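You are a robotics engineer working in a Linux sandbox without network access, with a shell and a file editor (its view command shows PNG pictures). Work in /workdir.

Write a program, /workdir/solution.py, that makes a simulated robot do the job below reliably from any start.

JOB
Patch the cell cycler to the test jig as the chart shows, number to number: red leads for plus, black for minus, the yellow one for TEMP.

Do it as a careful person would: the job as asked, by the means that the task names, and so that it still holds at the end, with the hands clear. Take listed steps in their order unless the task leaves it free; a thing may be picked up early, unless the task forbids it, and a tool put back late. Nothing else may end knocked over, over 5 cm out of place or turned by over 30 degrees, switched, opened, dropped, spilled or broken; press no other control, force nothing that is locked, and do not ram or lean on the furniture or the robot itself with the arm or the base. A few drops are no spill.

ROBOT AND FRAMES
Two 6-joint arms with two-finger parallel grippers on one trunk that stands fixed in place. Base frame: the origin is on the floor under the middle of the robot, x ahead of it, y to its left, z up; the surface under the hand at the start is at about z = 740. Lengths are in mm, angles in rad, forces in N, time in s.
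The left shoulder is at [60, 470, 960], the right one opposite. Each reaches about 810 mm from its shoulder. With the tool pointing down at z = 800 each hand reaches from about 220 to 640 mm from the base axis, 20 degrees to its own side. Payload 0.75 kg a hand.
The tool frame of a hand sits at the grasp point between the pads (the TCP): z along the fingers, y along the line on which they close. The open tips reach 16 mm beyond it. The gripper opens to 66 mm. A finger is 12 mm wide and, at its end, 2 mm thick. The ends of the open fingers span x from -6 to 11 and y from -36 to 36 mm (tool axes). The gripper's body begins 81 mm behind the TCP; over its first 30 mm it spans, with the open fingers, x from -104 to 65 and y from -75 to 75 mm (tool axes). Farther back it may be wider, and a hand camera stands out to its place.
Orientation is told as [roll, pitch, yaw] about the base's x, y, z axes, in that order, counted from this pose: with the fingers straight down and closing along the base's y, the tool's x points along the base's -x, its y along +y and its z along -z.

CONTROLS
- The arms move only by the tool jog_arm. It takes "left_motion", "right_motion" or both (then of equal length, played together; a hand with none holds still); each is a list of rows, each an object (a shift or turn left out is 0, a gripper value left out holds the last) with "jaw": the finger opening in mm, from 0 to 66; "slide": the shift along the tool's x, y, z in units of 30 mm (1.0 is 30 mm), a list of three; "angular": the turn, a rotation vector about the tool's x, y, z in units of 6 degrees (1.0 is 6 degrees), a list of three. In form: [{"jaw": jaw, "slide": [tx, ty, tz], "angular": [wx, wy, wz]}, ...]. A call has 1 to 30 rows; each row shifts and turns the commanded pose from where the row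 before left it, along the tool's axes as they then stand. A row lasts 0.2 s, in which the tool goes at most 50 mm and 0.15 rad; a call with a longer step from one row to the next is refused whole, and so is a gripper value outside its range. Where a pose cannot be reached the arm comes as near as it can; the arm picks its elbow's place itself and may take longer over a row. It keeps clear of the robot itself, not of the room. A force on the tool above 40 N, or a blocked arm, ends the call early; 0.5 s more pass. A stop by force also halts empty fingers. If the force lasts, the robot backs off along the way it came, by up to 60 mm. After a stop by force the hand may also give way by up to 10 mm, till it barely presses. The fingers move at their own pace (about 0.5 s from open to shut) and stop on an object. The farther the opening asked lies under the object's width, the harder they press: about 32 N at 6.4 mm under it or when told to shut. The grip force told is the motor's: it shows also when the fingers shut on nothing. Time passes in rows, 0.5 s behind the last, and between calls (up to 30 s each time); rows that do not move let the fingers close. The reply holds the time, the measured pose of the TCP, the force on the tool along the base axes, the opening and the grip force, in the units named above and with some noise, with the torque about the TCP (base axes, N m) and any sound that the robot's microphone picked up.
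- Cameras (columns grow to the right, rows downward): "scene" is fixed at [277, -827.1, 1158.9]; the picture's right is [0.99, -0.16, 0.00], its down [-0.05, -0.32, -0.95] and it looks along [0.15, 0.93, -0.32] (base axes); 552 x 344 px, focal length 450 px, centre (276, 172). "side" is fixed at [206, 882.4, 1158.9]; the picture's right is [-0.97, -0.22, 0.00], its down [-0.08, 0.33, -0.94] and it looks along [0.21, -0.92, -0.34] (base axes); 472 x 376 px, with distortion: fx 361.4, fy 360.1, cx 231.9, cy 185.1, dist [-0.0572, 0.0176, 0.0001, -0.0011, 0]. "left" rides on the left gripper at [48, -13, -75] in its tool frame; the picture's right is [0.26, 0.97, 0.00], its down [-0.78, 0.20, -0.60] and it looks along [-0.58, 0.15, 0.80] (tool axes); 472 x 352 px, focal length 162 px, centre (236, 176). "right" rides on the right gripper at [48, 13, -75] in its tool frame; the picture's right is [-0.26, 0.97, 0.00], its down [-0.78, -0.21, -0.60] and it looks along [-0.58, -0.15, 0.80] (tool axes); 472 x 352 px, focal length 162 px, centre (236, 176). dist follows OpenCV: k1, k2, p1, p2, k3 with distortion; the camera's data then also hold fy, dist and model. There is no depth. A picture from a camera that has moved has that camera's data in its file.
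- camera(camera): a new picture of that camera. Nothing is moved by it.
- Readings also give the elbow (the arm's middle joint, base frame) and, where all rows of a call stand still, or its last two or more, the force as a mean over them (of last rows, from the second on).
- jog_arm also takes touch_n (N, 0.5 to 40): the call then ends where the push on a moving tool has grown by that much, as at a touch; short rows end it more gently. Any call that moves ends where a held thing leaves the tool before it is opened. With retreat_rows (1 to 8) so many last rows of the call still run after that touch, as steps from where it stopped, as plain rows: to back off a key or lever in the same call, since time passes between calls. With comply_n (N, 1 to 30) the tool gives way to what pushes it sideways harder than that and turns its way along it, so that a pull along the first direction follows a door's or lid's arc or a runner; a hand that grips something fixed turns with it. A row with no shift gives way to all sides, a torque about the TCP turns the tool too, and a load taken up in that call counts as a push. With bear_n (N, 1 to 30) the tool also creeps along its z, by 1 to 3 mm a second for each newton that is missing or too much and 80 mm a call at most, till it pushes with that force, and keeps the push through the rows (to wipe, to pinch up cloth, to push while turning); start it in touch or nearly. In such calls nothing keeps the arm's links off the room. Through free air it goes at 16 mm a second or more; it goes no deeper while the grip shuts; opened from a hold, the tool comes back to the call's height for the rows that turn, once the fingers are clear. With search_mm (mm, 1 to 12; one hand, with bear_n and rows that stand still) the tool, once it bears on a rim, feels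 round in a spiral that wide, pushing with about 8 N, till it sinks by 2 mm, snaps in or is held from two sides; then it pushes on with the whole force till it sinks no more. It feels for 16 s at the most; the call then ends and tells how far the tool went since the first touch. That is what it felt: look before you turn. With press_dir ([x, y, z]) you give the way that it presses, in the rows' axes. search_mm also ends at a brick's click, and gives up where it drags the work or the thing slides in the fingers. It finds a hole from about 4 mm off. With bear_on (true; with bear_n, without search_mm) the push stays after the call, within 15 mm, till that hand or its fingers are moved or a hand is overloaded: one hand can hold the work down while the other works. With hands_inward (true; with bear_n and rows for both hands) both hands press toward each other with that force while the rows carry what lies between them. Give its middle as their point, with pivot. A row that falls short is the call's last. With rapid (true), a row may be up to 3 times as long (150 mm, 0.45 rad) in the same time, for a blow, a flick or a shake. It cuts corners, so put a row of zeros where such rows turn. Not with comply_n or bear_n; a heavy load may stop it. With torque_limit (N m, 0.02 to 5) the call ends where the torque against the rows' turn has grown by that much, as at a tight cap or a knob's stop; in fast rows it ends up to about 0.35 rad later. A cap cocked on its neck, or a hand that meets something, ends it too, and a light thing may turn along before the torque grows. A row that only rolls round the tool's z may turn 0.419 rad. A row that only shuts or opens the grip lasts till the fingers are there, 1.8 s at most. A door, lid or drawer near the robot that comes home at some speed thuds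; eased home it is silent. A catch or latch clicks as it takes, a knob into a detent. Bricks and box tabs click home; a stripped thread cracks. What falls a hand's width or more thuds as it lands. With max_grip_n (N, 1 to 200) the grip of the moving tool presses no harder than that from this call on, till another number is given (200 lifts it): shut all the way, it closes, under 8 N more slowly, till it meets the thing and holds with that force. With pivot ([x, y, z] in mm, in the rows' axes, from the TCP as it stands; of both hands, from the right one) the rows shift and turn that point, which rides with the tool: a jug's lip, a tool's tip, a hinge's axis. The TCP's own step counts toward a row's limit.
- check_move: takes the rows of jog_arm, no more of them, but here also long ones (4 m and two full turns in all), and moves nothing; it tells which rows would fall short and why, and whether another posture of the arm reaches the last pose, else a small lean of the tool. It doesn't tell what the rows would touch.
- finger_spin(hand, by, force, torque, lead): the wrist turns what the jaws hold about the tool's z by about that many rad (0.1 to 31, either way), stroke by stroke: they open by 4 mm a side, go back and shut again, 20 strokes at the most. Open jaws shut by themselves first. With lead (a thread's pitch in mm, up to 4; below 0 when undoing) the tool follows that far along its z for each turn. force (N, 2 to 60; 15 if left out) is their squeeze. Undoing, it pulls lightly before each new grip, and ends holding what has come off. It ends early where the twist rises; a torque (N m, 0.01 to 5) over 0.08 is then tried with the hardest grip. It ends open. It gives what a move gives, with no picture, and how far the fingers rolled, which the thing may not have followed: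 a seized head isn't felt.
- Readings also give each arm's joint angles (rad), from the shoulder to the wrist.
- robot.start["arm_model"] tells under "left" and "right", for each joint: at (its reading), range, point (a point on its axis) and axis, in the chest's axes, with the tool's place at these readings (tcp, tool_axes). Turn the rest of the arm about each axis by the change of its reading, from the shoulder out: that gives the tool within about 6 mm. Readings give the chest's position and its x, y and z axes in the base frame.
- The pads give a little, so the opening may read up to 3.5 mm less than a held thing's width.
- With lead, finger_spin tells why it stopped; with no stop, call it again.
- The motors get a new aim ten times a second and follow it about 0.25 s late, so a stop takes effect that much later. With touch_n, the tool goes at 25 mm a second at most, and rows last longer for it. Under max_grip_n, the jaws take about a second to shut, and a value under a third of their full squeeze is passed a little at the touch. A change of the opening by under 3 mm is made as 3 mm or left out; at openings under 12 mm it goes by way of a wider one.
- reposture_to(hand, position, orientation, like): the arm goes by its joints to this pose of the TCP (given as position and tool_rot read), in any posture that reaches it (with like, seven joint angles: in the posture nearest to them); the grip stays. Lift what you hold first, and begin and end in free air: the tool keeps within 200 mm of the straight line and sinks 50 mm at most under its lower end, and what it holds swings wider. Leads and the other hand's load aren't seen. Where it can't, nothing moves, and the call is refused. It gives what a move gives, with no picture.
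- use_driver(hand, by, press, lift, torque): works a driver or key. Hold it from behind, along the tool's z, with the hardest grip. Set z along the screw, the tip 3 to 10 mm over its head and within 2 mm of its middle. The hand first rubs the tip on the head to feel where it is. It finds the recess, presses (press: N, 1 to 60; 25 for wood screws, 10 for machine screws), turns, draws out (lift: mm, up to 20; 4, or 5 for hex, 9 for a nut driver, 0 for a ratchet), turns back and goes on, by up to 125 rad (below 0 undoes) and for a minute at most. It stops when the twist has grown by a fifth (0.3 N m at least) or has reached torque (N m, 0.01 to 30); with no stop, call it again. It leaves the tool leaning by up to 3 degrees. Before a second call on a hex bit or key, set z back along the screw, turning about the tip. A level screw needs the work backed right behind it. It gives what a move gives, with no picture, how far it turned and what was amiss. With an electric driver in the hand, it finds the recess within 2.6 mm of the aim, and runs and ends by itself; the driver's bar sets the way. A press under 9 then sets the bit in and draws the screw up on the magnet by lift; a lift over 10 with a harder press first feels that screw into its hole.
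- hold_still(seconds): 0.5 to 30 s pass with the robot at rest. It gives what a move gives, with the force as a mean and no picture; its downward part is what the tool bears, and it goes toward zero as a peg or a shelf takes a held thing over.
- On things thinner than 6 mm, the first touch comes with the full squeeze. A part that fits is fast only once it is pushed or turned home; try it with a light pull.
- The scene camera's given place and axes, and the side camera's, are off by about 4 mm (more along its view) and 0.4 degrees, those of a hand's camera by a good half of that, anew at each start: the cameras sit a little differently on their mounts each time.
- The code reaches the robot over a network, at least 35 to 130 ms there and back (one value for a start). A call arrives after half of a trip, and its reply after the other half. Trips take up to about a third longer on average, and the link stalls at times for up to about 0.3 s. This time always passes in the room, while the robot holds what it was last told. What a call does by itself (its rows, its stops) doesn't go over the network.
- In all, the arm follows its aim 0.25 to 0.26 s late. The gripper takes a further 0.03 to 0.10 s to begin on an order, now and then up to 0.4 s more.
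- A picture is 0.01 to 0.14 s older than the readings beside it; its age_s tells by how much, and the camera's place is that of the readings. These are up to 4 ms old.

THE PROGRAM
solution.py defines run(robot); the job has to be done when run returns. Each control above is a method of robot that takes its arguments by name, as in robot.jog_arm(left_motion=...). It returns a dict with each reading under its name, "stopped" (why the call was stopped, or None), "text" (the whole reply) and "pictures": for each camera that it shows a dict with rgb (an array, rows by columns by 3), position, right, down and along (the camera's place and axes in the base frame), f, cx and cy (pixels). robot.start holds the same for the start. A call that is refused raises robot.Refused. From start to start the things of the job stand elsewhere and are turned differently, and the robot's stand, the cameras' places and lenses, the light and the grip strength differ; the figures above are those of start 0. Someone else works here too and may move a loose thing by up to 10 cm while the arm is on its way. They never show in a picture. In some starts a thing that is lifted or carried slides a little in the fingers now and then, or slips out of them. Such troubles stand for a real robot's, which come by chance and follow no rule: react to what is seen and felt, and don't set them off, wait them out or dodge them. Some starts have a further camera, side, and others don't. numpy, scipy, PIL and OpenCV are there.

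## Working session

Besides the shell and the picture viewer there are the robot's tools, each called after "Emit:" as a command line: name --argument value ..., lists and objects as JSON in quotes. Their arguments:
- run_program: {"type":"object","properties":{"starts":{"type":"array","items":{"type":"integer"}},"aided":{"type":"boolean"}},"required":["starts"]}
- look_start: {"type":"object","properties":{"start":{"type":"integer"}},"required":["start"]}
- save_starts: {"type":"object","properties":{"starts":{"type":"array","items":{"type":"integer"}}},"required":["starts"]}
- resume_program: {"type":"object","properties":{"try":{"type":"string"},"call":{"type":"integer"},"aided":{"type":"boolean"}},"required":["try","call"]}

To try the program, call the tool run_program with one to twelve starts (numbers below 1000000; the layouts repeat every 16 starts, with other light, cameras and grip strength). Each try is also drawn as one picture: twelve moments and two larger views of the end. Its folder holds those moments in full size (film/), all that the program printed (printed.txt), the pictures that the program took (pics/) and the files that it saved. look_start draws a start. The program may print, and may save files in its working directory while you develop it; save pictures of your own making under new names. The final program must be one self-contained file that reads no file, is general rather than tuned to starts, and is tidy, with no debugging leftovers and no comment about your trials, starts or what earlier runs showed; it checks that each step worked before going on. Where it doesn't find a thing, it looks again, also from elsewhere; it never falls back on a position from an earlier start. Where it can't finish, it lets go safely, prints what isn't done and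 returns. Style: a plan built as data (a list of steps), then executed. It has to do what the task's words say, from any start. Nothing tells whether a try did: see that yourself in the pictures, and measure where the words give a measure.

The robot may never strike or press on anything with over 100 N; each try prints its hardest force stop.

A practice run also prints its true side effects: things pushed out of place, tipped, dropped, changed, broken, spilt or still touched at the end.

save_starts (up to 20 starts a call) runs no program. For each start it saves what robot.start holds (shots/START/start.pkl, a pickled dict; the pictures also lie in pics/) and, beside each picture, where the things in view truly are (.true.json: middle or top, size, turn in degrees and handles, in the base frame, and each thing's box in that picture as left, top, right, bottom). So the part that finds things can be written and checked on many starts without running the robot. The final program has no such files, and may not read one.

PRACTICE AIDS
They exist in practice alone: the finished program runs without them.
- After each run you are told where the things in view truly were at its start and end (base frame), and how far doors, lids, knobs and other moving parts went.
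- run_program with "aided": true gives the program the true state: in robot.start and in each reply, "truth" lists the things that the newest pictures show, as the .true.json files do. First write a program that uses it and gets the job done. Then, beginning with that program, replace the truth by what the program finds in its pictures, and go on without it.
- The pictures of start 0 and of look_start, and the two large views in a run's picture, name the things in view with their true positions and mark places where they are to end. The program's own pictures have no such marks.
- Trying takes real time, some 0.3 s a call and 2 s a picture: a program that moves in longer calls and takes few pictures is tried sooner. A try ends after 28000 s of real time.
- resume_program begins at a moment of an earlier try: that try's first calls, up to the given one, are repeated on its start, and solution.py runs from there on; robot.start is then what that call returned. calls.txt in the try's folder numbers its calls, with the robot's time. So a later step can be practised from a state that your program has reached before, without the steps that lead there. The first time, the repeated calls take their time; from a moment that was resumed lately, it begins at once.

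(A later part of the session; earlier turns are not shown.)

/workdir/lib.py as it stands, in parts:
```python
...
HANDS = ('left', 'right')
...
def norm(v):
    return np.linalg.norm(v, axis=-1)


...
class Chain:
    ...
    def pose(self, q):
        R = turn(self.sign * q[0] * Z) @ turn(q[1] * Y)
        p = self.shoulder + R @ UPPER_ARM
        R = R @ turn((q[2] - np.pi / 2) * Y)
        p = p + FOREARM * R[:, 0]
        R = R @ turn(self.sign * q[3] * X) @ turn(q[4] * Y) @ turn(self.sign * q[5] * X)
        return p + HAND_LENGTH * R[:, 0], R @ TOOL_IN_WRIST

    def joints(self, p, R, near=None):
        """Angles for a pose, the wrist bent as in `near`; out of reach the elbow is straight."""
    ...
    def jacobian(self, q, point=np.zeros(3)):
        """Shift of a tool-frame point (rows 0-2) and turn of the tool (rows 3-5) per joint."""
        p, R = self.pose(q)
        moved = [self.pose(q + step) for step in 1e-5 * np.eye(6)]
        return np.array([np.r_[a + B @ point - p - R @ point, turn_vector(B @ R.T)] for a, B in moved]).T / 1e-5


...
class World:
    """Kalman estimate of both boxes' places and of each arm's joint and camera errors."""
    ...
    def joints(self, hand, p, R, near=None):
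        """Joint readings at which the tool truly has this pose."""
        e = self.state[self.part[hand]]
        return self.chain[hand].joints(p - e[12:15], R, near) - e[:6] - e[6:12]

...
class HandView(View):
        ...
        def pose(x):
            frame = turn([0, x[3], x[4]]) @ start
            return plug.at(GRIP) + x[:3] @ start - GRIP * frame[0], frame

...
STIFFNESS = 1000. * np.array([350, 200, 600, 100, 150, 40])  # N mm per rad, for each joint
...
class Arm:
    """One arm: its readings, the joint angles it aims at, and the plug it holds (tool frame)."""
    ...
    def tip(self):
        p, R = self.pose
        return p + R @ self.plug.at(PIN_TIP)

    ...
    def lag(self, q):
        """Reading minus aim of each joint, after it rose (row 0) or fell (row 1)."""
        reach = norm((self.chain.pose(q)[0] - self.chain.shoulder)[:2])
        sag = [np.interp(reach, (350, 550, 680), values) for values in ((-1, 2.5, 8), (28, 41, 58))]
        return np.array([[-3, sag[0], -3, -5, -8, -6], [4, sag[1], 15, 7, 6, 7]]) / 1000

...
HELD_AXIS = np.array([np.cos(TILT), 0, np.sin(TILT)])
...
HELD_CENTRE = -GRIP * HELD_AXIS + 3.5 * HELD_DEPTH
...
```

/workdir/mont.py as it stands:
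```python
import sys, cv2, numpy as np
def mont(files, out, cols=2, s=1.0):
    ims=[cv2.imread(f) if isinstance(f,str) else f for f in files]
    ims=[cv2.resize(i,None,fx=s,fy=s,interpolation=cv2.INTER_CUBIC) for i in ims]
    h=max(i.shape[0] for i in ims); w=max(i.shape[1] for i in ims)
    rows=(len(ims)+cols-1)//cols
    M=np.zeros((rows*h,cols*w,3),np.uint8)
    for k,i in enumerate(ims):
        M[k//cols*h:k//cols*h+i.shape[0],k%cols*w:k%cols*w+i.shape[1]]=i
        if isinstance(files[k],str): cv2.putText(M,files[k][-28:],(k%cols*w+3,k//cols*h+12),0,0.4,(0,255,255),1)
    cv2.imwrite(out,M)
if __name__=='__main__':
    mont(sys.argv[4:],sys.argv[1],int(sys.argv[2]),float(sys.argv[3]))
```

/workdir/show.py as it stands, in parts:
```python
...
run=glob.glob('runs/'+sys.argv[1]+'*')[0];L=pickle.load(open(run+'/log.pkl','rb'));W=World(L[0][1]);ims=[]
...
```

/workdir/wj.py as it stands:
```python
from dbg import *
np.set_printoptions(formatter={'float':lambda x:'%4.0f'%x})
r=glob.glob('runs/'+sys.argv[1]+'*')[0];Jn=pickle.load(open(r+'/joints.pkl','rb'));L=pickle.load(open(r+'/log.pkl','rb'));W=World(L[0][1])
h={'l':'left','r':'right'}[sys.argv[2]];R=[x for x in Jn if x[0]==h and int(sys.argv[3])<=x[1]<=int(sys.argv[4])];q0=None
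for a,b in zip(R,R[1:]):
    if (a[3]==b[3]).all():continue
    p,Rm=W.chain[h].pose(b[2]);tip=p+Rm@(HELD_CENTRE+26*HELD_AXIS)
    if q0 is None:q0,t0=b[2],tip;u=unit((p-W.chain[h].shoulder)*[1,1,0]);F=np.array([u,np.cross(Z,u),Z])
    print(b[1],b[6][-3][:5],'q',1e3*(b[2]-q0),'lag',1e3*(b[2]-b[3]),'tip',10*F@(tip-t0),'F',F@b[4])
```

View /workdir/v/m.png

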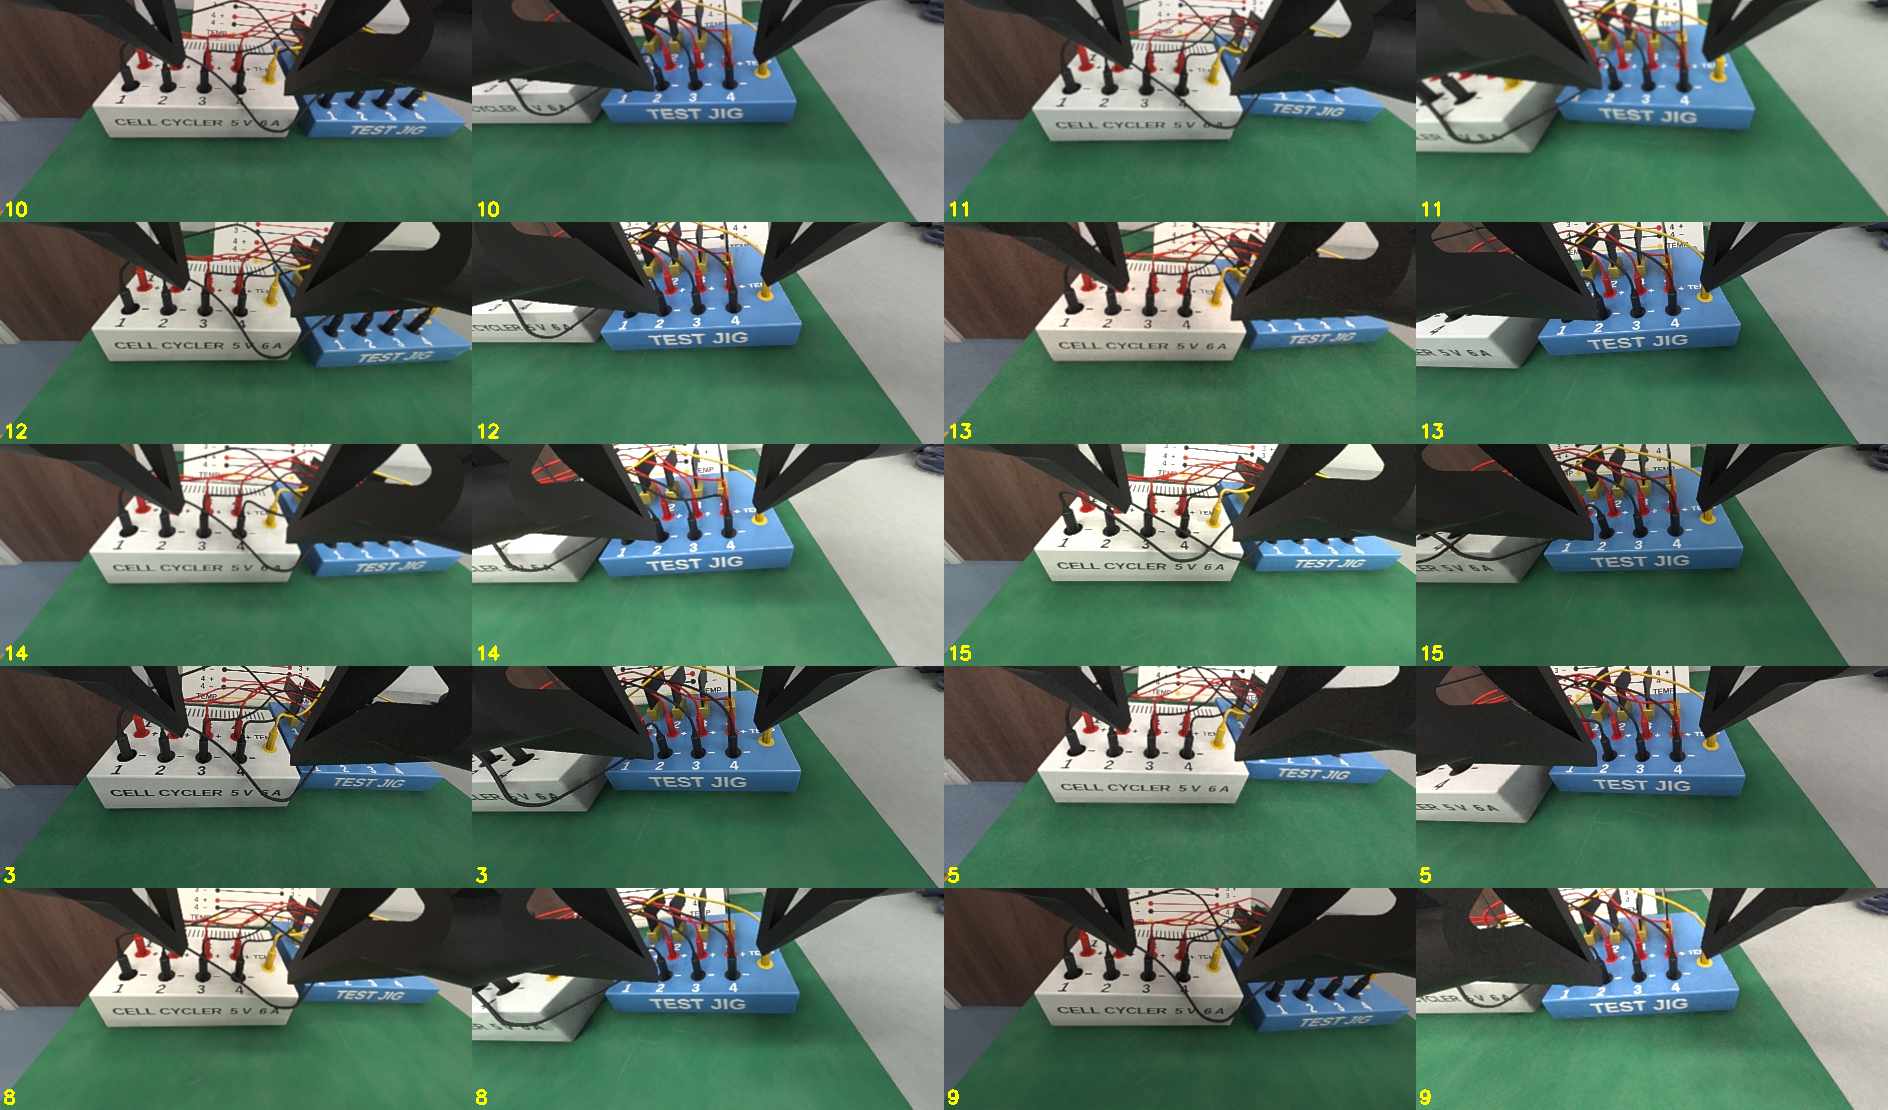

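```bash
cd /workdir && for r in runs/031*; do echo "# $r"; awk '/^==/{n=$2} /check/{c=$0} /FAIL|SILENT/{if($1=="wipe")print n, c; print n, $0; f=1; next} /wipe/{if(f){print "   then", c; print "   then",$0};f=0}' $r/printed.txt | sed -E 's/array//; s/  +/ /g' | cut -c1-260; done
```

```text
# runs/031_start10
TEMP check 308 left (([ 9.2, 0. , 7.5, 0.2, -0. ]), 0.73) 10.2 rims 6
TEMP wipe l -4,-4,5 -0,1,-7 -0,-1,-8 1,-1,-5 1,-1,-6 3,-1,-4 4,-0,-6 5,-0,-1 FAIL
 then check 320 left (([ 9. , 0. , 7.6, 0.6, -3.1]), 0.72) 10.2 rims 6
 then wipe l -5,-3,4 -2,1,4 -4,-5,6 0,1,4 -2,-4,4 2,1,-7 2,-0,-9 => [ 2.6 0.3 -3.7] F7 OK
2- push l [-0.2 -0.4 -5.5] => [ -0.6 -0.1 -12.1] F16 => [ -0.7 -0.3 -13.9] F24 => [ 0.7 -0.5 -14.3] F25 => [ 0.3 -0.5 -14.3] F21 => [ 0.9 -0.3 -14.7] F26 => [ 0.5 -0.6 -14.7] F28 => [ -1.2 -0.2 -14.4] F-15 [ -1.2 -0.2 -14.4] SILENT OK
 then check 597 left (([13.6, 0.2, 4.6, 0.4, -0.4]), 0.82) 10.2 rims 7
 then wipe l -4,-2,-0 0,3,2 -2,-4,-1 1,2,-5 1,-1,-10 2,1,-18 => [ 1.7 0.3 -3.6] F7 OK
# runs/031_start11
4- check 364 left (([ 8.7, 0.6, 10.1, 0.4, -1. ]), 0.75) 10.4 rims 9
4- wipe l -1,-3,2 2,0,-7 2,0,-10 => [ 5.8 0.3 -1.3] F14 5,0,-16 => [ 6.2 0.4 -1.7] F14 6,0,-15 => [ 6.6 0.3 -1.8] F17 FAIL
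 then check 379 left (([ 7.8, 0.2, 8.4, 0.7, -1.9]), 0.7) 10.4 rims 9
 then wipe l -2,-3,-0 1,1,1 1,-1,2 2,2,1 2,-1,1 4,1,-18 => [ 7.2 0.2 -3.7] F11 OK
4- push l [ 7.2 0.2 -4. ] => [ 6.6 0.4 -4.8] F21 => [ 5.7 0.4 -5.4] F20 => [ 4.6 0.2 -6.5] F23 => [ 3.7 0.3 -8. ] F25 => [ 3.5 0.2 -8.2] F29 => [ 3.4 0.2 -8.4] F26 => [ 2.1 0.4 -8.1] F-6 [-9.2 -2.9 6.1] SILENT FAIL
 then check 429 left (([ 6.6, 0.3, 8.4, -0.4, -0.8]), 0.74) 10.4 rims 9
 then wipe l -0,-0,-10 => [ 1. 0.1 -6.4] F6 OK
2- check 530 left (([ 8.2, 0.1, 10.5, -0.7, -0.8]), 0.79) 10.2 rims 8
2- wipe l -1,-5,1 3,-1,1 3,-2,2 5,-2,3 4,-5,1 7,1,1 6,-3,3 8,-0,1 FAIL
 then check 542 left (([ 8.1, 0.1, 9.5, -0.6, -1.9]), 0.8) 10.2 rims 9
 then wipe l -1,-4,4 1,-1,-1 1,-1,-5 2,-1,-7 => [ 2.7 -0.8 -0.4] F13 2,-1,-1 3,-0,-5 4,-1,-3 7,-1,-8 => [ 8.1 -0.4 -4. ] F10 OK
2- check 556 right (([13. , -0.4, 3.2, -1.3, -0. ]), 0.82) 10.4 rims 7
2- wipe r -2,2,0 2,-3,0 0,3,-2 3,-0,-4 3,2,-1 8,-6,4 5,5,12 8,-4,1 FAIL
2- check 568 right (([12.9, -0.3, 2.9, -0.4, -0.2]), 0.82) 10.2 rims 7
2- wipe r -3,1,3 1,-4,3 0,1,1 2,-2,-2 1,4,9 5,-4,7 1,6,8 5,-3,2 5,3,4 9,-5,6 6,4,6 FAIL
 then check 583 right (([12.9, -0.4, 3.1, 0. , -0.1]), 0.77) 10.2 rims 8
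 then wipe r -4,1,3 -3,1,0 -2,1,2 -2,2,-1 -1,4,1 3,-2,-0 2,0,-13 => [ 2.6 -0.4 -4.3] F8 OK
2- push l [ 8. -0.3 -4.5] => [ 6.4 -0.5 -5. ] F20 => [ 5.3 -0.4 -5.9] F22 => [ 5.3 -0.5 -6.1] F22 => [ 2.7 -0.4 -8.4] F20 => [ 2.8 -0.4 -8.5] F27 => [ 2.6 -0.5 -8.7] F26 => [ 1.7 -0. -8.3] F-8 [-9.2 -2.1 7. ] SILENT FAIL
 then check 627 left (([ 6.5, -0. , 9.5, -1.9, -2. ]), 0.75) 10.4 rims 9
 then wipe l -2,-5,1 1,0,-10 1,-1,-25 => [ 1.1 -1. -7.4] F10 OK
# runs/031_start12
3+ push r [ 0. -0.1 -6.6] => [ 0.4 -0.2 -9.4] F21 => [ -0.2 -0.3 -12.3] F14 => [ 0.7 -0.2 -18. ] F23 => [ -1.1 -0.3 -18. ] F-4 [ -1.1 -0.3 -18. ] SILENT OK
 then check 266 left (([11.1, -0. , 3.5, -0. , -1.7]), 0.91) 10.2 rims 6
 then wipe l -4,-4,1 -1,2,-2 -2,-1,-11 => [-1.1 -3.5 0.2] F10 -1,-3,1 -1,-3,3 0,1,-4 -1,-0,-15 => [-1.4 0.1 -6.4] F5 OK
1- check 591 left (([10.6, 0.1, 4.8, 0.1, -0.2]), 0.77) 10.2 rims 7
1- wipe l -4,-4,8 0,5,2 -1,-4,7 3,5,4 1,-4,1 5,5,1 2,-3,2 7,6,-1 FAIL
1- check 603 left (([10.6, -0.1, 4. , -0.6, -2.7]), 0.81) 10.2 rims 7
1- wipe l -4,-4,10 -0,6,1 -3,-4,6 1,5,1 -1,-4,2 4,4,5 1,-4,3 6,5,2 3,-4,3 8,5,2 5,-4,7 FAIL
1- check 618 left (([10.6, 0.1, 4.9, -0.3, -0.4]), 0.79) 10.2 rims 7
1- wipe l -6,-4,12 -2,6,5 -5,-3,3 -0,6,2 -3,-4,2 2,5,4 -1,-4,6 5,5,10 2,-4,12 7,5,19 4,-4,8 8,6,2 5,-3,4 11,5,17 FAIL
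 then check 660 left (([10.5, 0.1, 3.9, 0.6, -0.8]), 0.77) 10.2 rims 7
 then wipe l -3,-3,-1 0,2,-0 -1,-4,-0 2,1,-8 1,-1,-13 => [ 1.8 0.1 -3.1] F6 OK
# runs/031_start13
# runs/031_start14
4- check 369 left (([ 8.2, 0.1, 8.4, -0.4, -0.8]), 0.78) 10.3 rims 8
4- wipe l -1,-4,4 1,-3,2 1,-4,3 3,-2,2 3,-4,3 4,-4,0 4,-5,2 7,-3,1 FAIL
4- check 381 left (([ 8.2, 0.2, 8. , -0.4, -1.4]), 0.77) 10.3 rims 8
4- wipe l -3,-4,-0 -1,-3,0 -0,-5,-1 0,-4,-1 1,-4,0 3,-3,0 3,-5,1 5,-2,1 6,-4,0 7,-4,1 7,-4,1 FAIL
4- check 396 left (([ 8.3, 0.1, 8.6, -0.7, -2. ]), 0.76) 10.3 rims 8
4- wipe l -5,-4,-3 -3,-4,-2 -2,-5,-0 -1,-4,-0 -0,-4,-0 2,-3,-2 2,-4,1 4,-2,-1 4,-3,1 6,-4,-2 6,-4,1 8,-3,-3 8,-5,-1 9,-3,-2 FAIL
 then check 437 left (([11.6, 0.3, 3.8, 0.4, -3.1]), 0.86) 9.9 rims 8
 then wipe l -2,-1,2 0,1,-5 1,-0,-8 2,1,-18 => [ 1.1 0.5 -4. ] F7 OK
# runs/031_start15
1- push r [-3.6 5.3 -3.6] => [ 0.4 5.5 -4.3] F20 => [ 0.8 5.4 -4.5] F22 => [ 3.7 5.5 -5.3] F23 => [-0.2 4.4 -5.3] F22 => [ 3.3 4.6 -6.5] F25 => [ 1.6 4.2 -6.6] F23 => [1.6 4. 0.9] F-5 [-10. 4.1 10.3] SILENT FAIL
 then check 609 right (([10.3, -1.7, 3.4, -6.2, 1.2]), 0.58) 10.1 rims 6
 then wipe r -4,6,-30 => [-3.7 5. -5.4] F9 OK
1- push r [-3.7 5. -5.4] => [ 0.9 5.2 -7.5] F21 => [ 1.3 5. -8.2] F23 => [ 2.1 5.1 -9.1] F22 => [ 1.8 4.4 -9.5] F20 => [ 1.2 4.4 -12.6] F23 => [ 1.7 4.5 -13.7] F22 => [ 0.5 3. -7.3] F-5 [-9.9 4. 10.4] SILENT FAIL
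 then check 643 right (([ 11.3, -3. , 2.5, -10.8, 0.1]), 0.61) 10.1 rims 6
 then wipe r -3,6,-8 0,-6,-47 => [ -0.7 -1.8 -14.7] F5 OK
1- push r [ -0.7 -1.8 -14.7] => [ 1.5 -1.6 -17.1] F20 => [ 1.7 -0.7 -7.6] F-5 [-9.5 4.1 10.9] SILENT FAIL
 then check 687 left (([ 9.1, 0. , 6.6, -0.1, -2.7]), 0.8) 10.1 rims 7
 then wipe l -2,-2,0 0,1,-2 0,-1,-10 2,0,-16 => [ 1.6 -0.2 -4. ] F7 OK
1- push r [ 1.4 -0.2 -3.9] => [-1.1 -0.1 -9.5] F19 => [ 1.1 -0.1 -12.5] F25 => [ 2. -0.1 -13.8] F26 => [ 0.7 -0.3 -14.1] F22 => [ 2.1 0.2 -14.8] F27 => [ 0.9 -0.4 -15.3] F25 => [ 0.2 -0.3 -14.6] F-5 [ 0.2 -0.3 -14.6] SILENT OK
# runs/031_start3
4+ check 238 left (([10.4, -0.5, -0.3, 0. , -0.1]), 0.88) 10.1 rims 6
4+ wipe l -1,-2,15 2,1,12 2,0,13 3,0,15 3,-2,14 6,1,12 5,-3,15 7,-0,13 FAIL
 then check 250 left (([10.4, -0.4, -0.4, -0.1, 0.1]), 0.9) 10.1 rims 6
 then wipe l -3,-2,3 -1,-0,-6 -0,-1,-15 => [ 0.6 -0.8 -2.8] F9 OK
1- check 575 left (([ 9.8, -0. , 4.3, -0.1, 2.5]), 0.81) 10.1 rims 7
1- wipe l 0,-4,6 3,2,3 2,-3,4 6,3,2 5,-1,0 7,0,1 6,-3,1 9,2,4 FAIL
1- check 587 left (([ 9.9, 0. , 4.6, -0.1, 1. ]), 0.82) 10.1 rims 7
1- wipe l -2,-3,-1 1,1,-3 1,-1,-1 4,2,-2 4,1,-3 6,2,-3 5,-3,-3 9,4,-0 8,0,-3 9,1,-2 9,-1,0 FAIL
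 then check 602 left (([ 9.8, 0. , 4.8, -0.2, 0.4]), 0.79) 10.1 rims 7
 then wipe l -3,-4,3 -1,1,-6 -2,-1,-11 => [ 0.3 -1. -1.2] F13 1,-0,-28 => [ 0.5 -0.2 -7.5] F6 OK
# runs/031_start5
1- check 594 right (([9.2, 0.2, 6.7, 0.1, 0.1]), 0.67) 9.9 rims 5
1- wipe r -5,3,5 -1,-4,5 -3,1,2 1,-5,2 -1,2,3 3,-6,2 1,2,7 3,-0,-0 FAIL
 then check 606 right (([ 9.3, 0.1, 7.3, -0.2, 3.1]), 0.7) 9.9 rims 6
 then wipe r -6,1,4 -3,-5,2 -4,1,1 -1,-2,2 -3,1,-5 -1,-1,-7 -1,-0,-8 => [-1.4 0.1 -1.7] F6 -2,-0,-29 => [-1.9 -0.2 -3.8] F6 OK
# runs/031_start8
4- push l [ 1.4 -0. -7.7] => [ 0.3 0.5 -13.2] F15 => [ 1.1 0.2 -14.1] F26 => [ 1.7 0.4 -14.3] F25 => [ 1.9 0.5 -14.3] F20 => [ 1.8 0.5 -14.4] F32 => [ 1.9 0.5 -14.4] F25 => [ 0.3 0.6 -14.1] F-13 [ 0.3 0.6 -14.1] SILENT OK
 then check 471 left (([10.7, -0. , 8.8, -0.6, -0. ]), 0.79) 9.9 rims 9
 then wipe l -4,-2,3 -1,2,2 -1,-1,-5 0,0,-17 => [ 0. -0.3 -3.9] F5 OK
1- check 619 right (([ 8.1, -0.1, 9.5, -0. , -0.3]), 0.7) 10.2 rims 6
1- wipe r -6,5,4 -1,-3,2 -4,5,4 1,-2,-2 -1,5,6 4,-4,11 1,5,7 5,-3,3 FAIL
1- check 631 right (([10.2, -0. , 8.6, -1.3, 8.7]), 0.7) 10.2 rims 6
1- wipe r -8,4,-11 => [-8.1 2.9 -2.2] F9 -8,3,-22 => [-8.5 2.5 -2.2] F10 -9,3,-25 => [-8.6 2.4 -2.3] F10 FAIL
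1- check 644 right (([ 8. , -0.1, 9.2, 0.5, 0.2]), 0.68) 10.2 rims 6
1- wipe r -9,2,1 -5,-2,4 -6,1,0 -2,-3,3 -4,3,2 1,-5,1 -1,1,1 2,-4,5 -0,2,-2 2,0,-3 2,2,-0 6,-4,3 3,4,3 8,-3,3 FAIL
 then check 688 left (([11.9, 0.1, 4.9, -0.2, -5.9]), 0.83) 10.2 rims 7
 then wipe l -3,-3,0 0,2,-1 -2,-3,2 2,2,-2 1,-2,-2 3,1,-9 3,-1,-13 => [ 3.2 -0.5 -4.2] F7 OK
# runs/031_start9
```

```bash
cd /workdir && python wj.py 031_start12 l 591 601; echo; python wj.py 031_start14 l 369 379; echo; python wj.py 031_start8 r 619 629; cat > multi.py <<'E'
import sys,subprocess,cv2
from mont import mont
# multi.py cols run:idx,idx ...
ims=[]
for a in sys.argv[2:]:
    r,ii=a.split(':')
    for i in ii.split(','):
        subprocess.run(['python','show.py',r,'1','1',i]);ims.append(cv2.resize(cv2.imread('v/m.png'),(472,352)))
mont(ims,'v/m.png',int(sys.argv[1]),1)
E
python multi.py 4 031_start12:603! 031_start14:381 031_start8:619!,631! 031_start15:609!,643! 031_start11:568! 031_start3:587!
```

```text
593 wipe q [   0    0    0    0    0    0] lag [  -7   -5   12    1   -7   -5] tip [   0    0    0] F [  -5    1    2]
594 wipe q [ -21    2   -5    7   -5  -11] lag [   2   -4   11    8   -6  -10] tip [   5   99   -6] F [  -4    1    1]
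595 wipe q [  -5    2  -13   19  -12  -29] lag [  -6   -4    8   13   -8  -18] tip [  21   12   -0] F [  -5    1    3]
596 wipe q [ -26    3  -14   19  -15  -32] lag [   1   -4   13    1   -4   -3] tip [  23  109   -3] F [  -5   -0    2]
597 wipe q [ -11    5  -24   32  -26  -52] lag [  -8   -3    7   14  -12  -19] tip [  40   21   -5] F [  -4    1    1]
598 wipe q [ -31    5  -26   35  -30  -59] lag [   1   -3   11    4   -5   -6] tip [  43  116   -6] F [  -5   -0    3]
599 wipe q [ -15    5  -32   45  -40  -78] lag [  -8   -4   10   11  -11  -19] tip [  54   27   -4] F [  -5    0    1]
600 wipe q [ -40    5  -38   55  -49  -96] lag [  -2   -4   10   11  -10  -17] tip [  60  135   -7] F [  -5   -0    2]
601 move q [ -39  -24  -43  127  -69 -184] lag [  -2   36    5   23   -1  -29] tip [  52  135   89] F [   0   -1   -0]

371 wipe q [   0    0    0    0    0    0] lag [  -7    5    2    1    2    0] tip [   0    0    0] F [  -5    3    6]
372 wipe q [  -2    4   -6    5    3   -2] lag [  16    6   -1    6    2   -1] tip [  13   15   -2] F [  -5   -2    5]
373 wipe q [  -1    5   -7    2    4    0] lag [  -8    5    3   -2    1    2] tip [  18   11   -1] F [  -6    4    6]
374 wipe q [  -4    9  -12    8    8   -2] lag [  15    6   -0    7    3   -2] tip [  29   33   -3] F [  -6   -2    7]
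375 wipe q [   2   11  -15   15   15   -8] lag [  -6    6    2    8    6   -5] tip [  34   18   -2] F [  -4    3    7]
376 wipe q [   1   15  -18    9   17    2] lag [  17    4    4   -5    1   10] tip [  44   19   -5] F [  -6   -1    7]
377 wipe q [   4   18  -20    6   24    8] lag [  -4    6    4   -3    6    6] tip [  54   14   -3] F [  -4    2    6]
378 wipe q [  -2   21  -23   -6   24   15] lag [  14    5    4  -11   -2    8] tip [  67   39   -5] F [  -6   -2    6]
379 move q [  -9    8  -24   31   15  -21] lag [   7   54   -6   -2    6   11] tip [  60   80   38] F [   5   -2   -4]

621 wipe q [   0    0    0    0    0    0] lag [  -2   -1   20  -12    2   20] tip [   0    0    0] F [  -6   -1    3]
622 wipe q [ -17    4   -2  -20   -5   19] lag [   6   -1   20  -19   -6   20] tip [  17 -102   -2] F [  -4    2    5]
623 wipe q [  -4    4   -4  -22   -5   27] lag [  -4   -1   18   -1   -1    8] tip [  22  -15    0] F [  -3   -2    4]
624 wipe q [ -17    8   -6  -44  -11   51] lag [   8    0   19  -21   -7   25] tip [  39  -90   -6] F [  -4    3    4]
625 wipe q [  -8    9   -5  -64  -10   72] lag [  -4    0   18  -19   -0   22] tip [  50  -28    4] F [  -2   -0    3]
626 wipe q [ -24   10   -5  -84  -14   96] lag [   5   -1   19  -19   -5   24] tip [  61 -123    9] F [  -1    2    2]
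627 wipe q [  -9   12   -5  -94  -12  111] lag [  -3    0   17   -9    1   16] tip [  67  -27    5] F [  -2   -1    4]
628 wipe q [ -25   14   -6 -106  -16  125] lag [   6   -1   19  -11   -5   15] tip [  75 -122    1] F [  -3    2    3]
629 move q [ -26  -13   11  -82  -13  101] lag [   4   51   10  -17   -2   22] tip [  50 -144   97] F [   9    2   -6]
```

View /workdir/v/m.png

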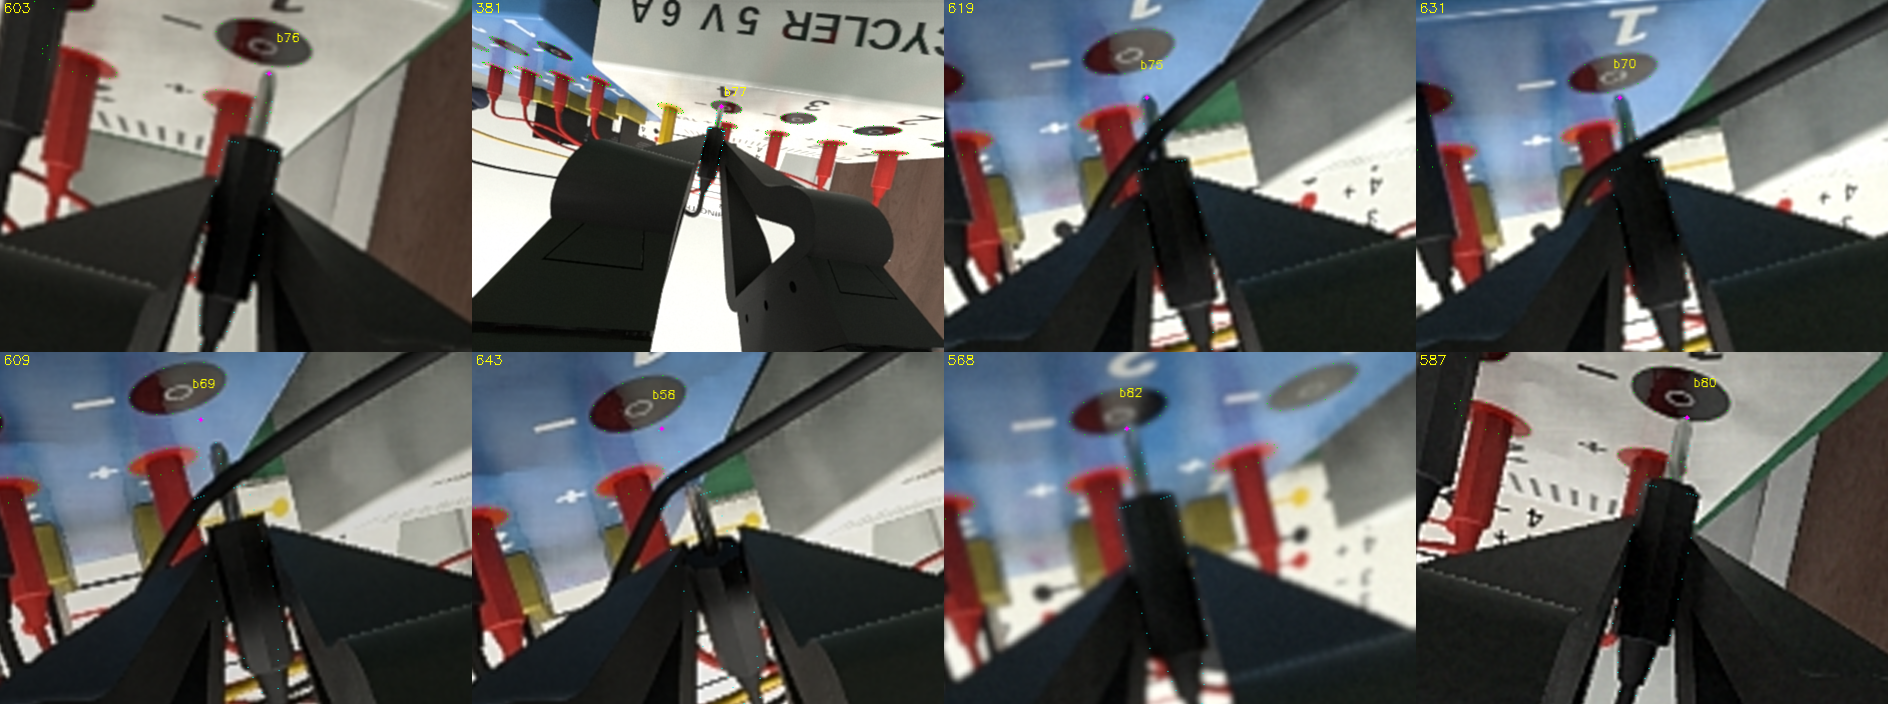

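```bash
cd /workdir && cat > t16.py <<'E'
from dbg import *
np.set_printoptions(formatter={'float':lambda x:'%5.1f'%x})
allr=[]
for r in sorted(glob.glob('runs/031*')):
    Jn=pickle.load(open(r+'/joints.pkl','rb'));L=pickle.load(open(r+'/log.pkl','rb'));W=World(L[0][1])
    for h in HANDS:
        R=[x for x in Jn if x[0]==h];R=[b for a,b in zip(R,R[1:]) if not (a[3]==b[3]).all()]
        a=Arm.__new__(Arm);a.chain=W.chain[h];rows=[]
        for i,x in enumerate(R):
            if 'bring' in x[6] and 'sweep' in R[i+1][6]:
                w=[]
                for y in R[i+2:]:
                    if 'wipe' not in y[6]:break
                    w.append(y)
                m=a.lag(x[2])*1e3;tip=lambda y:(lambda p,Rm:p+Rm@(HELD_CENTRE+26*HELD_AXIS))(*a.chain.pose(y[2]))
                reach=norm((tip(x)-a.chain.shoulder)[:2]);lg=lambda y:1e3*(y[2]-y[3])
                sw=[abs(q[2][0]-p[2][0])*reach for p,q in zip([R[i+1]]+w,w)]
                rows.append([reach,m[0,1],lg(x)[1],lg(R[i+1])[1],tip(R[i+1])[2]-tip(w[0])[2],lg(w[0])[1],x[4][2],R[i+1][4][2],w[0][4][2],lg(w[0])[0],sw[0],len(w)])
        rows=np.array(rows);allr.append(rows)
        print(r[14:],h[0],np.median(rows,0),'sd',(rows[:,2]-rows[:,1]).std().round(1),(rows[:,3]-rows[:,1]).std().round(1))
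        if r[-2:] in('12','14','11') and h=='left':print(rows)
E
echo "reach model lag_carry lag_2mm gap lag_wipe F_carry F_2mm F_wipe baselag swing0 n"; python t16.py
```

```text
reach model lag_carry lag_2mm gap lag_wipe F_carry F_2mm F_wipe baselag swing0 n
10 l [524.7   2.0   2.3   2.8   1.6  -0.7   2.9   2.3   4.5  -5.4   2.7   4.0] sd 1.9 2.2
10 r [615.8   5.2   4.1   5.8   1.2   0.2   2.5   2.9   5.3  -7.8   1.0   4.0] sd 1.8 1.8
11 l [522.1   2.0  10.0   9.2   0.9   4.9   2.6   2.8   5.9  -8.1   3.0   3.0] sd 3.3 14.3
[[506.3   1.6   4.4   6.1   0.1  -2.1   2.7   3.2   6.5  -9.4   0.5   4.0]
 [522.1   2.0   5.5   2.6   0.9  -4.4   3.2   2.4   5.9  -6.6   1.1   3.0]
 [543.5   2.3   7.5   5.0   3.0   7.0   1.6   3.2   4.0  -8.9   2.9   2.0]
 [576.1   3.5   8.9  10.5   0.9   3.9   2.0   2.2   5.1  -8.1   3.0   2.0]
 [583.6   3.8  12.7  10.6   2.1   8.3   2.0   2.2   4.0 -13.9   3.7   2.0]
 [537.7   2.2  11.1   6.4  -0.0   5.0   2.1   4.1   5.9  -7.1   3.9   3.0]
 [509.4   1.7  10.0  11.2   1.1   4.9   2.6   3.2   5.9 -12.6   0.8   2.0]
 [490.1   1.4  15.4  51.4  -0.2   4.9   2.8  -3.7   7.1  -6.1   3.4   8.0]
 [472.2   1.1  10.7   9.2   1.7   3.3   2.6   2.8   4.1  -4.5   4.3   4.0]]
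11 r [651.1   6.6   6.2   6.0   2.4   4.4   3.1   2.8   5.0  -8.9   4.2   4.0] sd 4.1 3.5
12 l [521.1   1.9   1.0  -0.1   3.2  -1.7   2.3   2.3   3.9  -5.6   4.0   4.5] sd 1.6 1.6
[[513.2   1.8   2.1   0.5   2.7  -1.3   2.1   3.2   4.6  -5.4   5.2   4.0]
 [527.1   2.1  -0.6  -1.4   3.5  -2.5   1.5   3.0   4.5  -6.3   4.1   4.0]
 [552.1   2.5   0.9  -1.5   1.9  -2.3   2.3   1.4   4.2  -4.1   3.6   5.0]
 [581.7   3.7   3.4   1.0   3.3   0.5   2.1   2.3   3.4  -3.9   6.0   3.0]
 [586.6   3.9   3.6   0.3   3.1   1.1   2.4   2.4   4.3  -5.3   3.9   5.0]
 [541.3   2.3   1.2   0.8   2.5  -1.4   2.3   2.2   3.6  -3.2   5.1   4.0]
 [515.1   1.8  -1.0  -0.5   3.4  -2.9   2.4   2.3   3.4  -7.0   3.6   5.0]
 [491.6   1.4  -2.3  -2.5   3.4  -2.0   2.4   2.3   2.4  -5.8   4.1   4.0]
 [476.6   1.2  -3.4  -4.7   4.0  -4.8   3.0   2.8   1.9  -6.5   3.8   8.0]
 [479.0   1.2   1.5   1.4   3.0   1.2   2.8   3.5   4.2  -7.5   3.1   5.0]]
12 r [603.5   4.6   5.6   6.1   0.9   0.9   2.9   3.2   5.6  -8.4   2.7   4.0] sd 2.4 1.8
13 l [538.4   2.2   1.2   2.2   1.3  -1.6   2.4   2.7   3.9  -7.6   3.9   5.0] sd 2.5 1.6
13 r [627.7   5.6   6.8   7.3   1.0   2.5   2.8   2.8   4.4  -8.4   2.8   4.0] sd 2.0 1.3
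14 l [532.0   2.1   4.9   5.0   1.2   0.5   3.0   2.8   5.2  -7.2   2.5   3.0] sd 3.3 3.5
[[507.4   1.7  -0.0  -0.5   3.1  -0.1   3.8   2.7   5.0  -0.9   5.3   3.0]
 [524.8   2.0   1.6   1.3   2.5   0.6   3.2   3.3   4.1  -2.5   3.8   4.0]
 [545.8   2.4   4.9   5.7   1.5   1.6   3.1   2.9   5.0  -4.9   3.1   2.0]
 [576.4   3.5   9.4   9.2   0.5   3.2   2.2   1.2   5.1  -6.0   2.1   2.0]
 [584.0   3.8   9.1   9.0   1.6   4.6   2.6   2.2   6.4  -7.2   3.3   3.0]
 [539.1   2.3  12.1  13.6  -0.1   5.1   2.2   3.4   6.0  -7.2   1.3   8.0]
 [545.3   2.3   5.3   5.3   1.4   0.3   3.4   3.1   5.2 -10.7   1.6   4.0]
 [512.7   1.8   2.0   3.4   0.9  -2.3   3.1   1.9   6.4 -11.7   0.1   4.0]
 [487.6   1.3   4.9   4.8  -0.0   0.4   2.7   4.3   5.9  -9.1   1.4   3.0]
 [470.4   1.1   1.0   3.6   1.1  -1.5   2.9   2.6   4.9  -7.9   2.9   3.0]]
14 r [605.7   4.7   3.6   2.9   2.7   1.9   2.5   2.5   4.8  -7.1   3.0   4.0] sd 1.7 2.2
15 l [522.4   2.0   1.8   4.0   2.2   1.2   2.8   2.7   4.5  -8.8   3.1   3.0] sd 1.6 2.0
15 r [623.6   5.5   8.1   8.1   1.6   4.3   3.0   2.7   4.4  -7.2   2.5   2.0] sd 2.6 2.8
3 l [531.1   2.1   5.9   6.0   2.2   3.5   2.5   2.5   4.9 -11.3   2.7   3.0] sd 2.2 1.6
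3 r [644.6   6.5   6.6   7.1   1.9   3.5   2.8   2.8   4.7 -10.9   1.4   2.0] sd 2.3 2.3
5 l [546.9   2.4   3.4   3.7   2.0   0.5   2.0   2.6   4.2 -10.5   2.7   4.0] sd 0.6 1.5
5 r [648.4   6.5   2.5   2.0   3.4  -0.9   2.8   2.7   3.6  -9.5   3.4   6.0] sd 2.4 2.6
8 l [520.0   1.9   1.6   1.6   1.4  -0.7   2.3   2.5   4.6  -8.7   2.7   4.0] sd 2.8 2.0
8 r [645.1   6.4   1.7   1.9   3.1  -0.1   3.0   3.0   4.3  -7.1   4.0   5.0] sd 2.7 3.1
9 l [526.7   2.0  -0.7   0.7   2.6  -3.7   2.8   2.9   4.6  -4.3   3.6   6.0] sd 3.3 3.7
9 r [607.0   4.8   8.0   7.1   1.2   3.2   2.7   2.4   4.7  -7.1   3.0   3.0] sd 2.0 2.3
```

```bash
cd /workdir && cat > t17.py <<'E'
from dbg import *
np.set_printoptions(formatter={'float':lambda x:'%5.1f'%x})
D=[]
for r in sorted(glob.glob('runs/031*')):
    Jn=pickle.load(open(r+'/joints.pkl','rb'));L=pickle.load(open(r+'/log.pkl','rb'));W=World(L[0][1])
    for h in HANDS:
        R=[x for x in Jn if x[0]==h];R=[b for a,b in zip(R,R[1:]) if not (a[3]==b[3]).all()]
        a=Arm.__new__(Arm);a.chain=W.chain[h]
        tq=lambda x:1e3*a.chain.jacobian(x[2]).T@np.r_[x[4],1000*x[5]]/STIFFNESS
        for p,x in zip(R,R[1:]):
            kind=[k for k in('bring','take_other_end','draw_back','let_go') if k in x[6]]
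            if kind:D.append((kind[0],1e3*(x[2]-p[2]),1e3*(x[2]-x[3]),tq(x),a.lag(x[2])*1e3,norm((a.chain.pose(x[2])[0]-a.chain.shoulder)[:2]),r[14:]+h[0]))
pickle.dump(D,open('v/D.pkl','wb'))
dq,lag,tq,m,reach=[np.array([d[k] for d in D]) for k in(1,2,3,4,5)];who=np.array([d[6] for d in D])
for j in range(6):
    for w,s in enumerate((1,-1)):
        k=(dq[:,j]*s>15)&(reach>420)
        per=np.array([np.median(tq[k&(who==x),j]) for x in sorted(set(who))])
        print(j,'rose fell'.split()[w],k.sum(),'lag %5.1f  -model %5.1f sd %4.1f | torque %5.1f sd %4.1f between %4.1f | slope/100mm %4.1f | bias %5.1f sd %4.1f'%(lag[k,j].mean(),(lag-m[:,w])[k,j].mean(),(lag-m[:,w])[k,j].std(),tq[k,j].mean(),tq[k,j].std(),per.std(),100*np.polyfit(reach[k],tq[k,j],1)[0],(lag-tq)[k,j].mean(),(lag-tq)[k,j].std()))
E
python t17.py
```

```text
0 rose 385 lag  -9.0  -model  -6.0 sd 11.2 | torque  -0.7 sd  2.1 between  0.6 | slope/100mm  1.0 | bias  -8.3 sd 10.5
0 fell 439 lag   2.0  -model  -2.0 sd  2.7 | torque  -0.6 sd  1.6 between  0.4 | slope/100mm -1.5 | bias   2.6 sd  3.3
1 rose 741 lag   1.2  -model  -1.8 sd  7.6 | torque  -2.2 sd  3.1 between  0.5 | slope/100mm -0.7 | bias   3.4 sd 10.0
1 fell 290 lag  42.4  -model   0.9 sd  9.0 | torque   5.9 sd  4.6 between  0.8 | slope/100mm  2.9 | bias  36.5 sd  8.4
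2 rose 360 lag   0.2  -model   3.2 sd  6.5 | torque  -1.4 sd  1.1 between  0.2 | slope/100mm  0.5 | bias   1.6 sd  6.1
2 fell 451 lag  25.6  -model  10.6 sd 23.4 | torque   2.6 sd  0.9 between  0.2 | slope/100mm -0.4 | bias  23.0 sd 22.9
3 rose 319 lag  -1.0  -model   4.0 sd  9.6 | torque   0.7 sd  2.7 between  2.1 | slope/100mm  2.0 | bias  -1.6 sd  9.4
3 fell 687 lag   6.3  -model  -0.7 sd 12.7 | torque   1.1 sd  2.7 between  0.7 | slope/100mm  0.9 | bias   5.2 sd 12.4
4 rose 500 lag -10.0  -model  -2.0 sd  9.6 | torque   1.2 sd  5.8 between  0.7 | slope/100mm -3.1 | bias -11.2 sd 13.6
4 fell 487 lag  -0.5  -model  -6.5 sd  5.0 | torque   3.2 sd  3.2 between  1.3 | slope/100mm  3.2 | bias  -3.6 sd  4.9
5 rose 653 lag -50.6  -model -44.6 sd 144.9 | torque   0.4 sd  0.7 between  0.2 | slope/100mm  0.2 | bias -51.0 sd 144.7
5 fell 380 lag   4.3  -model  -2.7 sd 10.5 | torque  -0.3 sd  0.8 between  0.2 | slope/100mm -0.2 | bias   4.5 sd 10.6
```

```bash
cd /workdir && python - <<'E'
import re,glob,numpy as np,pickle
np.set_printoptions(precision=1,suppress=True,linewidth=200)
R=[]
for r in sorted(glob.glob('runs/031*')):
    for l in open(r+'/printed.txt'):
        if l.startswith('=='):n=l.split()[1];st=l.split()[2]
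        m=re.search(r'check (\d+) (\w+) \(array\(\[(.*)\]\), ([\d.]+)\) ([\d.]+) rims (\d+)',l)
        if m:
            v=[float(x) for x in m[3].split(',')]+[100*float(m[4]),float(m[5]),int(m[6])];R.append((st,v))
            if abs(v[1])>.8 or abs(v[3])>2 or abs(v[4])>5 or v[5]<64 or v[2]<1.5 or v[7]<5:print(r[14:],n,st,m[1],m[2],v)
for st in('carry','plug_in'):print(np.percentile([v for s,v in R if s==st],[0,2,50,98,100],axis=0))
D=pickle.load(open('v/D.pkl','rb'));dq,lag,tq,m,reach=[np.array([d[k] for d in D]) for k in(1,2,3,4,5)]
for w,s in enumerate((1,-1)):print([np.percentile(lag[(dq[:,j]*s>15)&(reach>420)&(abs(lag).max(1)<90),j],[15,50,85]) for j in range(6)])
E
grep -B9 'MISHAP TEMP' runs/031_start15/printed.txt | cut -c1-160; grep -A8 '== 1- plug_in' runs/031_start15/printed.txt | head -6 | cut -c1-200; grep -h ' hang ' runs/031*/printed.txt | sed -E 's/.*\] ([0-9.]+) \[.*/\1/' | sort | head -40 | tr '\n' ' '; grep -h settle runs/031*/printed.txt | tr -d '[]' | awk '{d=sqrt($3*$3+$4*$4+$5*$5); if(d>1.6)printf "%.1f ",d}'
```

```text
10 2- carry 495 left [9.6, 0.3, 8.6, 1.2, 5.9, 65.0, 10.2, 9]
10 2- carry 496 right [10.0, 0.1, 0.3, 0.6, -10.7, 74.0, 10.0, 8]
10 2- plug_in 507 right [9.8, -0.1, 3.9, 0.2, -4.3, 63.0, 10.0, 8]
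11 4+ carry 238 right [8.7, -0.5, 9.8, 0.6, -8.2, 75.0, 10.4, 9]
11 4- carry 361 right [10.0, -1.9, 3.8, -4.3, 0.1, 75.0, 10.2, 8]
11 3- carry 468 right [11.2, -1.8, 2.9, -3.9, -0.7, 78.0, 10.2, 8]
11 2- carry 526 left [8.3, -1.1, 6.8, -3.5, -8.2, 66.0, 10.2, 9]
11 2- carry 527 right [13.0, -0.4, 2.6, -2.1, 0.0, 84.0, 10.4, 8]
12 1+ carry 52 right [10.6, 0.7, -0.7, 1.1, -2.6, 83.0, 10.2, 8]
12 4- plug_in 400 right [9.6, -0.2, 6.0, -0.1, -1.9, 63.0, 10.2, 8]
12 2- carry 517 right [10.7, -0.1, 4.7, 0.5, -0.0, 62.0, 10.2, 7]
12 1- carry 588 right [9.7, -0.2, 8.5, -0.2, -0.0, 63.0, 10.2, 8]
12 1- carry 657 right [9.7, -0.1, 8.3, 0.0, -0.1, 63.0, 10.2, 8]
12 1- plug_in 669 right [9.8, -0.1, 8.3, -0.1, 0.0, 59.0, 10.2, 6]
13 4+ carry 230 left [11.3, -0.4, 0.2, -0.6, -1.4, 84.0, 9.9, 9]
14 1+ plug_in 56 left [10.1, -0.2, 5.6, -0.5, -4.0, 86.0, 10.3, 4]
15 1+ plug_in 56 left [9.3, -0.1, 6.9, -0.3, -1.9, 85.0, 10.1, 4]
15 1- plug_in 571 right [12.0, -1.5, 6.0, -2.0, -0.6, 69.0, 10.1, 6]
15 1- plug_in 609 right [10.3, -1.7, 3.4, -6.2, 1.2, 57.99999999999999, 10.1, 6]
15 1- plug_in 643 right [11.3, -3.0, 2.5, -10.8, 0.1, 61.0, 10.1, 6]
15 1- carry 684 right [10.6, -0.2, 4.5, 0.1, -6.0, 77.0, 10.1, 9]
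15 1- plug_in 695 right [10.7, -0.2, 4.9, 0.1, -6.2, 79.0, 10.1, 6]
3 4+ carry 234 left [10.6, -0.4, -0.2, 0.3, 0.4, 93.0, 10.1, 9]
3 4+ plug_in 238 left [10.4, -0.5, -0.3, 0.0, -0.1, 88.0, 10.1, 6]
3 4+ plug_in 250 left [10.4, -0.4, -0.4, -0.1, 0.1, 90.0, 10.1, 6]
5 4- carry 368 right [11.6, -0.8, 2.8, -2.8, -0.0, 80.0, 10.3, 8]
8 1- plug_in 631 right [10.2, -0.0, 8.6, -1.3, 8.7, 70.0, 10.2, 6]
8 1- plug_in 688 left [11.9, 0.1, 4.9, -0.2, -5.9, 83.0, 10.2, 7]
8 1- plug_in 699 right [13.1, 0.5, -0.4, 0.6, -0.1, 73.0, 9.9, 6]
9 4+ carry 239 left [12.4, -0.1, 1.1, -0.6, -6.7, 88.0, 10.3, 9]
[[  6.   -1.9  -0.7  -4.3 -10.7  62.    9.8   7. ]
 [  7.3  -0.6   0.9  -2.3  -6.2  65.    9.9   7. ]
 [ 10.1  -0.1   5.6  -0.1   0.   81.   10.2   9. ]
 [ 13.    0.3   9.8   1.1   3.   93.2  10.4   9. ]
 [ 13.8   0.7  12.8   1.7   5.9  97.   10.5   9. ]]
[[  6.1  -3.   -0.4 -10.8  -6.2  58.    9.8   4. ]
 [  7.1  -0.5   1.9  -1.4  -4.   63.1   9.9   5. ]
 [ 10.1   0.    6.2  -0.1  -0.1  81.   10.2   7. ]
 [ 13.1   0.4  10.5   0.7   1.7  91.   10.4   9. ]
 [ 13.8   0.6  12.2   0.9   8.7  92.   10.5   9. ]]
[array([-6.8, -3.7, -0.9]), array([-1. ,  3.1,  6.9]), array([-5.5,  0.2,  5.7]), array([-11. ,  -1. ,   8.6]), array([-11.1,  -6.7,  -2.3]), array([-12.1,  -1. ,   9.8])]
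[array([-0.6,  2.1,  4.5]), array([35.1, 42.9, 51.2]), array([10.6, 16.2, 22.2]), array([-6.3,  3. , 12.5]), array([-5.6, -0.4,  5.1]), array([-6.9,  4.9, 14.7])]
  hang 273 [347.4   4.3 940.4] [0.5 1.2] 1.23 [] 0.2
  follow 277 [350.8   4.7 939.2] [ 3.4  0.4 -1.3] [0.4 1.4] 1.3
  follow 279 [349.2   4.1 939.9] [ 2.4  0.6 -0.7] [1.5 1.6] 1.35
  settle 283 [1.5 0.4 5.4]
  grip right (array([5.6, 0. , 5.2, 0. , 1.2]), 1.35) 10.1
== TEMP regrip 284 285
== TEMP carry 284 285
  check 286 left (array([ 9.8, -0.2,  6.3,  0.5,  0.4]), 0.88) 10.1 rims 9

MISHAP TEMP 287 288 TEMP: a plug has shifted in the fingers
== 1- plug_in 560 561
  check 561 left (array([9. , 0. , 6.3, 0.1, 0.3]), 0.83) 10.1 rims 7
  wipe l -2,-2,-1 -0,0,-9 -0,-1,-12 => [ 0.3 -0.6 -1.2] F14 1,-1,-13 => [-0.1 -0.  -4.5] F8 OK
  check 571 right (array([12. , -1.5,  6. , -2. , -0.6]), 0.69) 10.1 rims 6
  wipe r -4,5,-26 => [-3.6  5.3 -3.6] F7 OK
  push r [-3.6  5.3 -3.6] => [ 0.4  5.5 -4.3] F20 => [ 0.8  5.4 -4.5] F22 => [ 3.7  5.5 -5.3] F23 => [-0.2  4.4 -5.3] F22 => [ 3.3  4.6 -6.5] F25 => [ 1.6  4.2 -6.6] F23 => [1.6 4.  0.9] F-5 [-10.    
0.48 0.72 0.83 0.84 0.85 0.87 0.89 0.9 0.94 0.95 0.96 0.97 0.97 0.97 1.01 1.01 1.03 1.05 1.05 1.05 1.05 1.06 1.06 1.07 1.08 1.08 1.09 1.1 1.1 1.1 1.1 1.1 1.1 1.12 1.12 1.12 1.13 1.13 1.13 1.13 1.9 2.5 2.4 2.3 5.6 2.3 3.5 2.7 3.3 2.6 
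```

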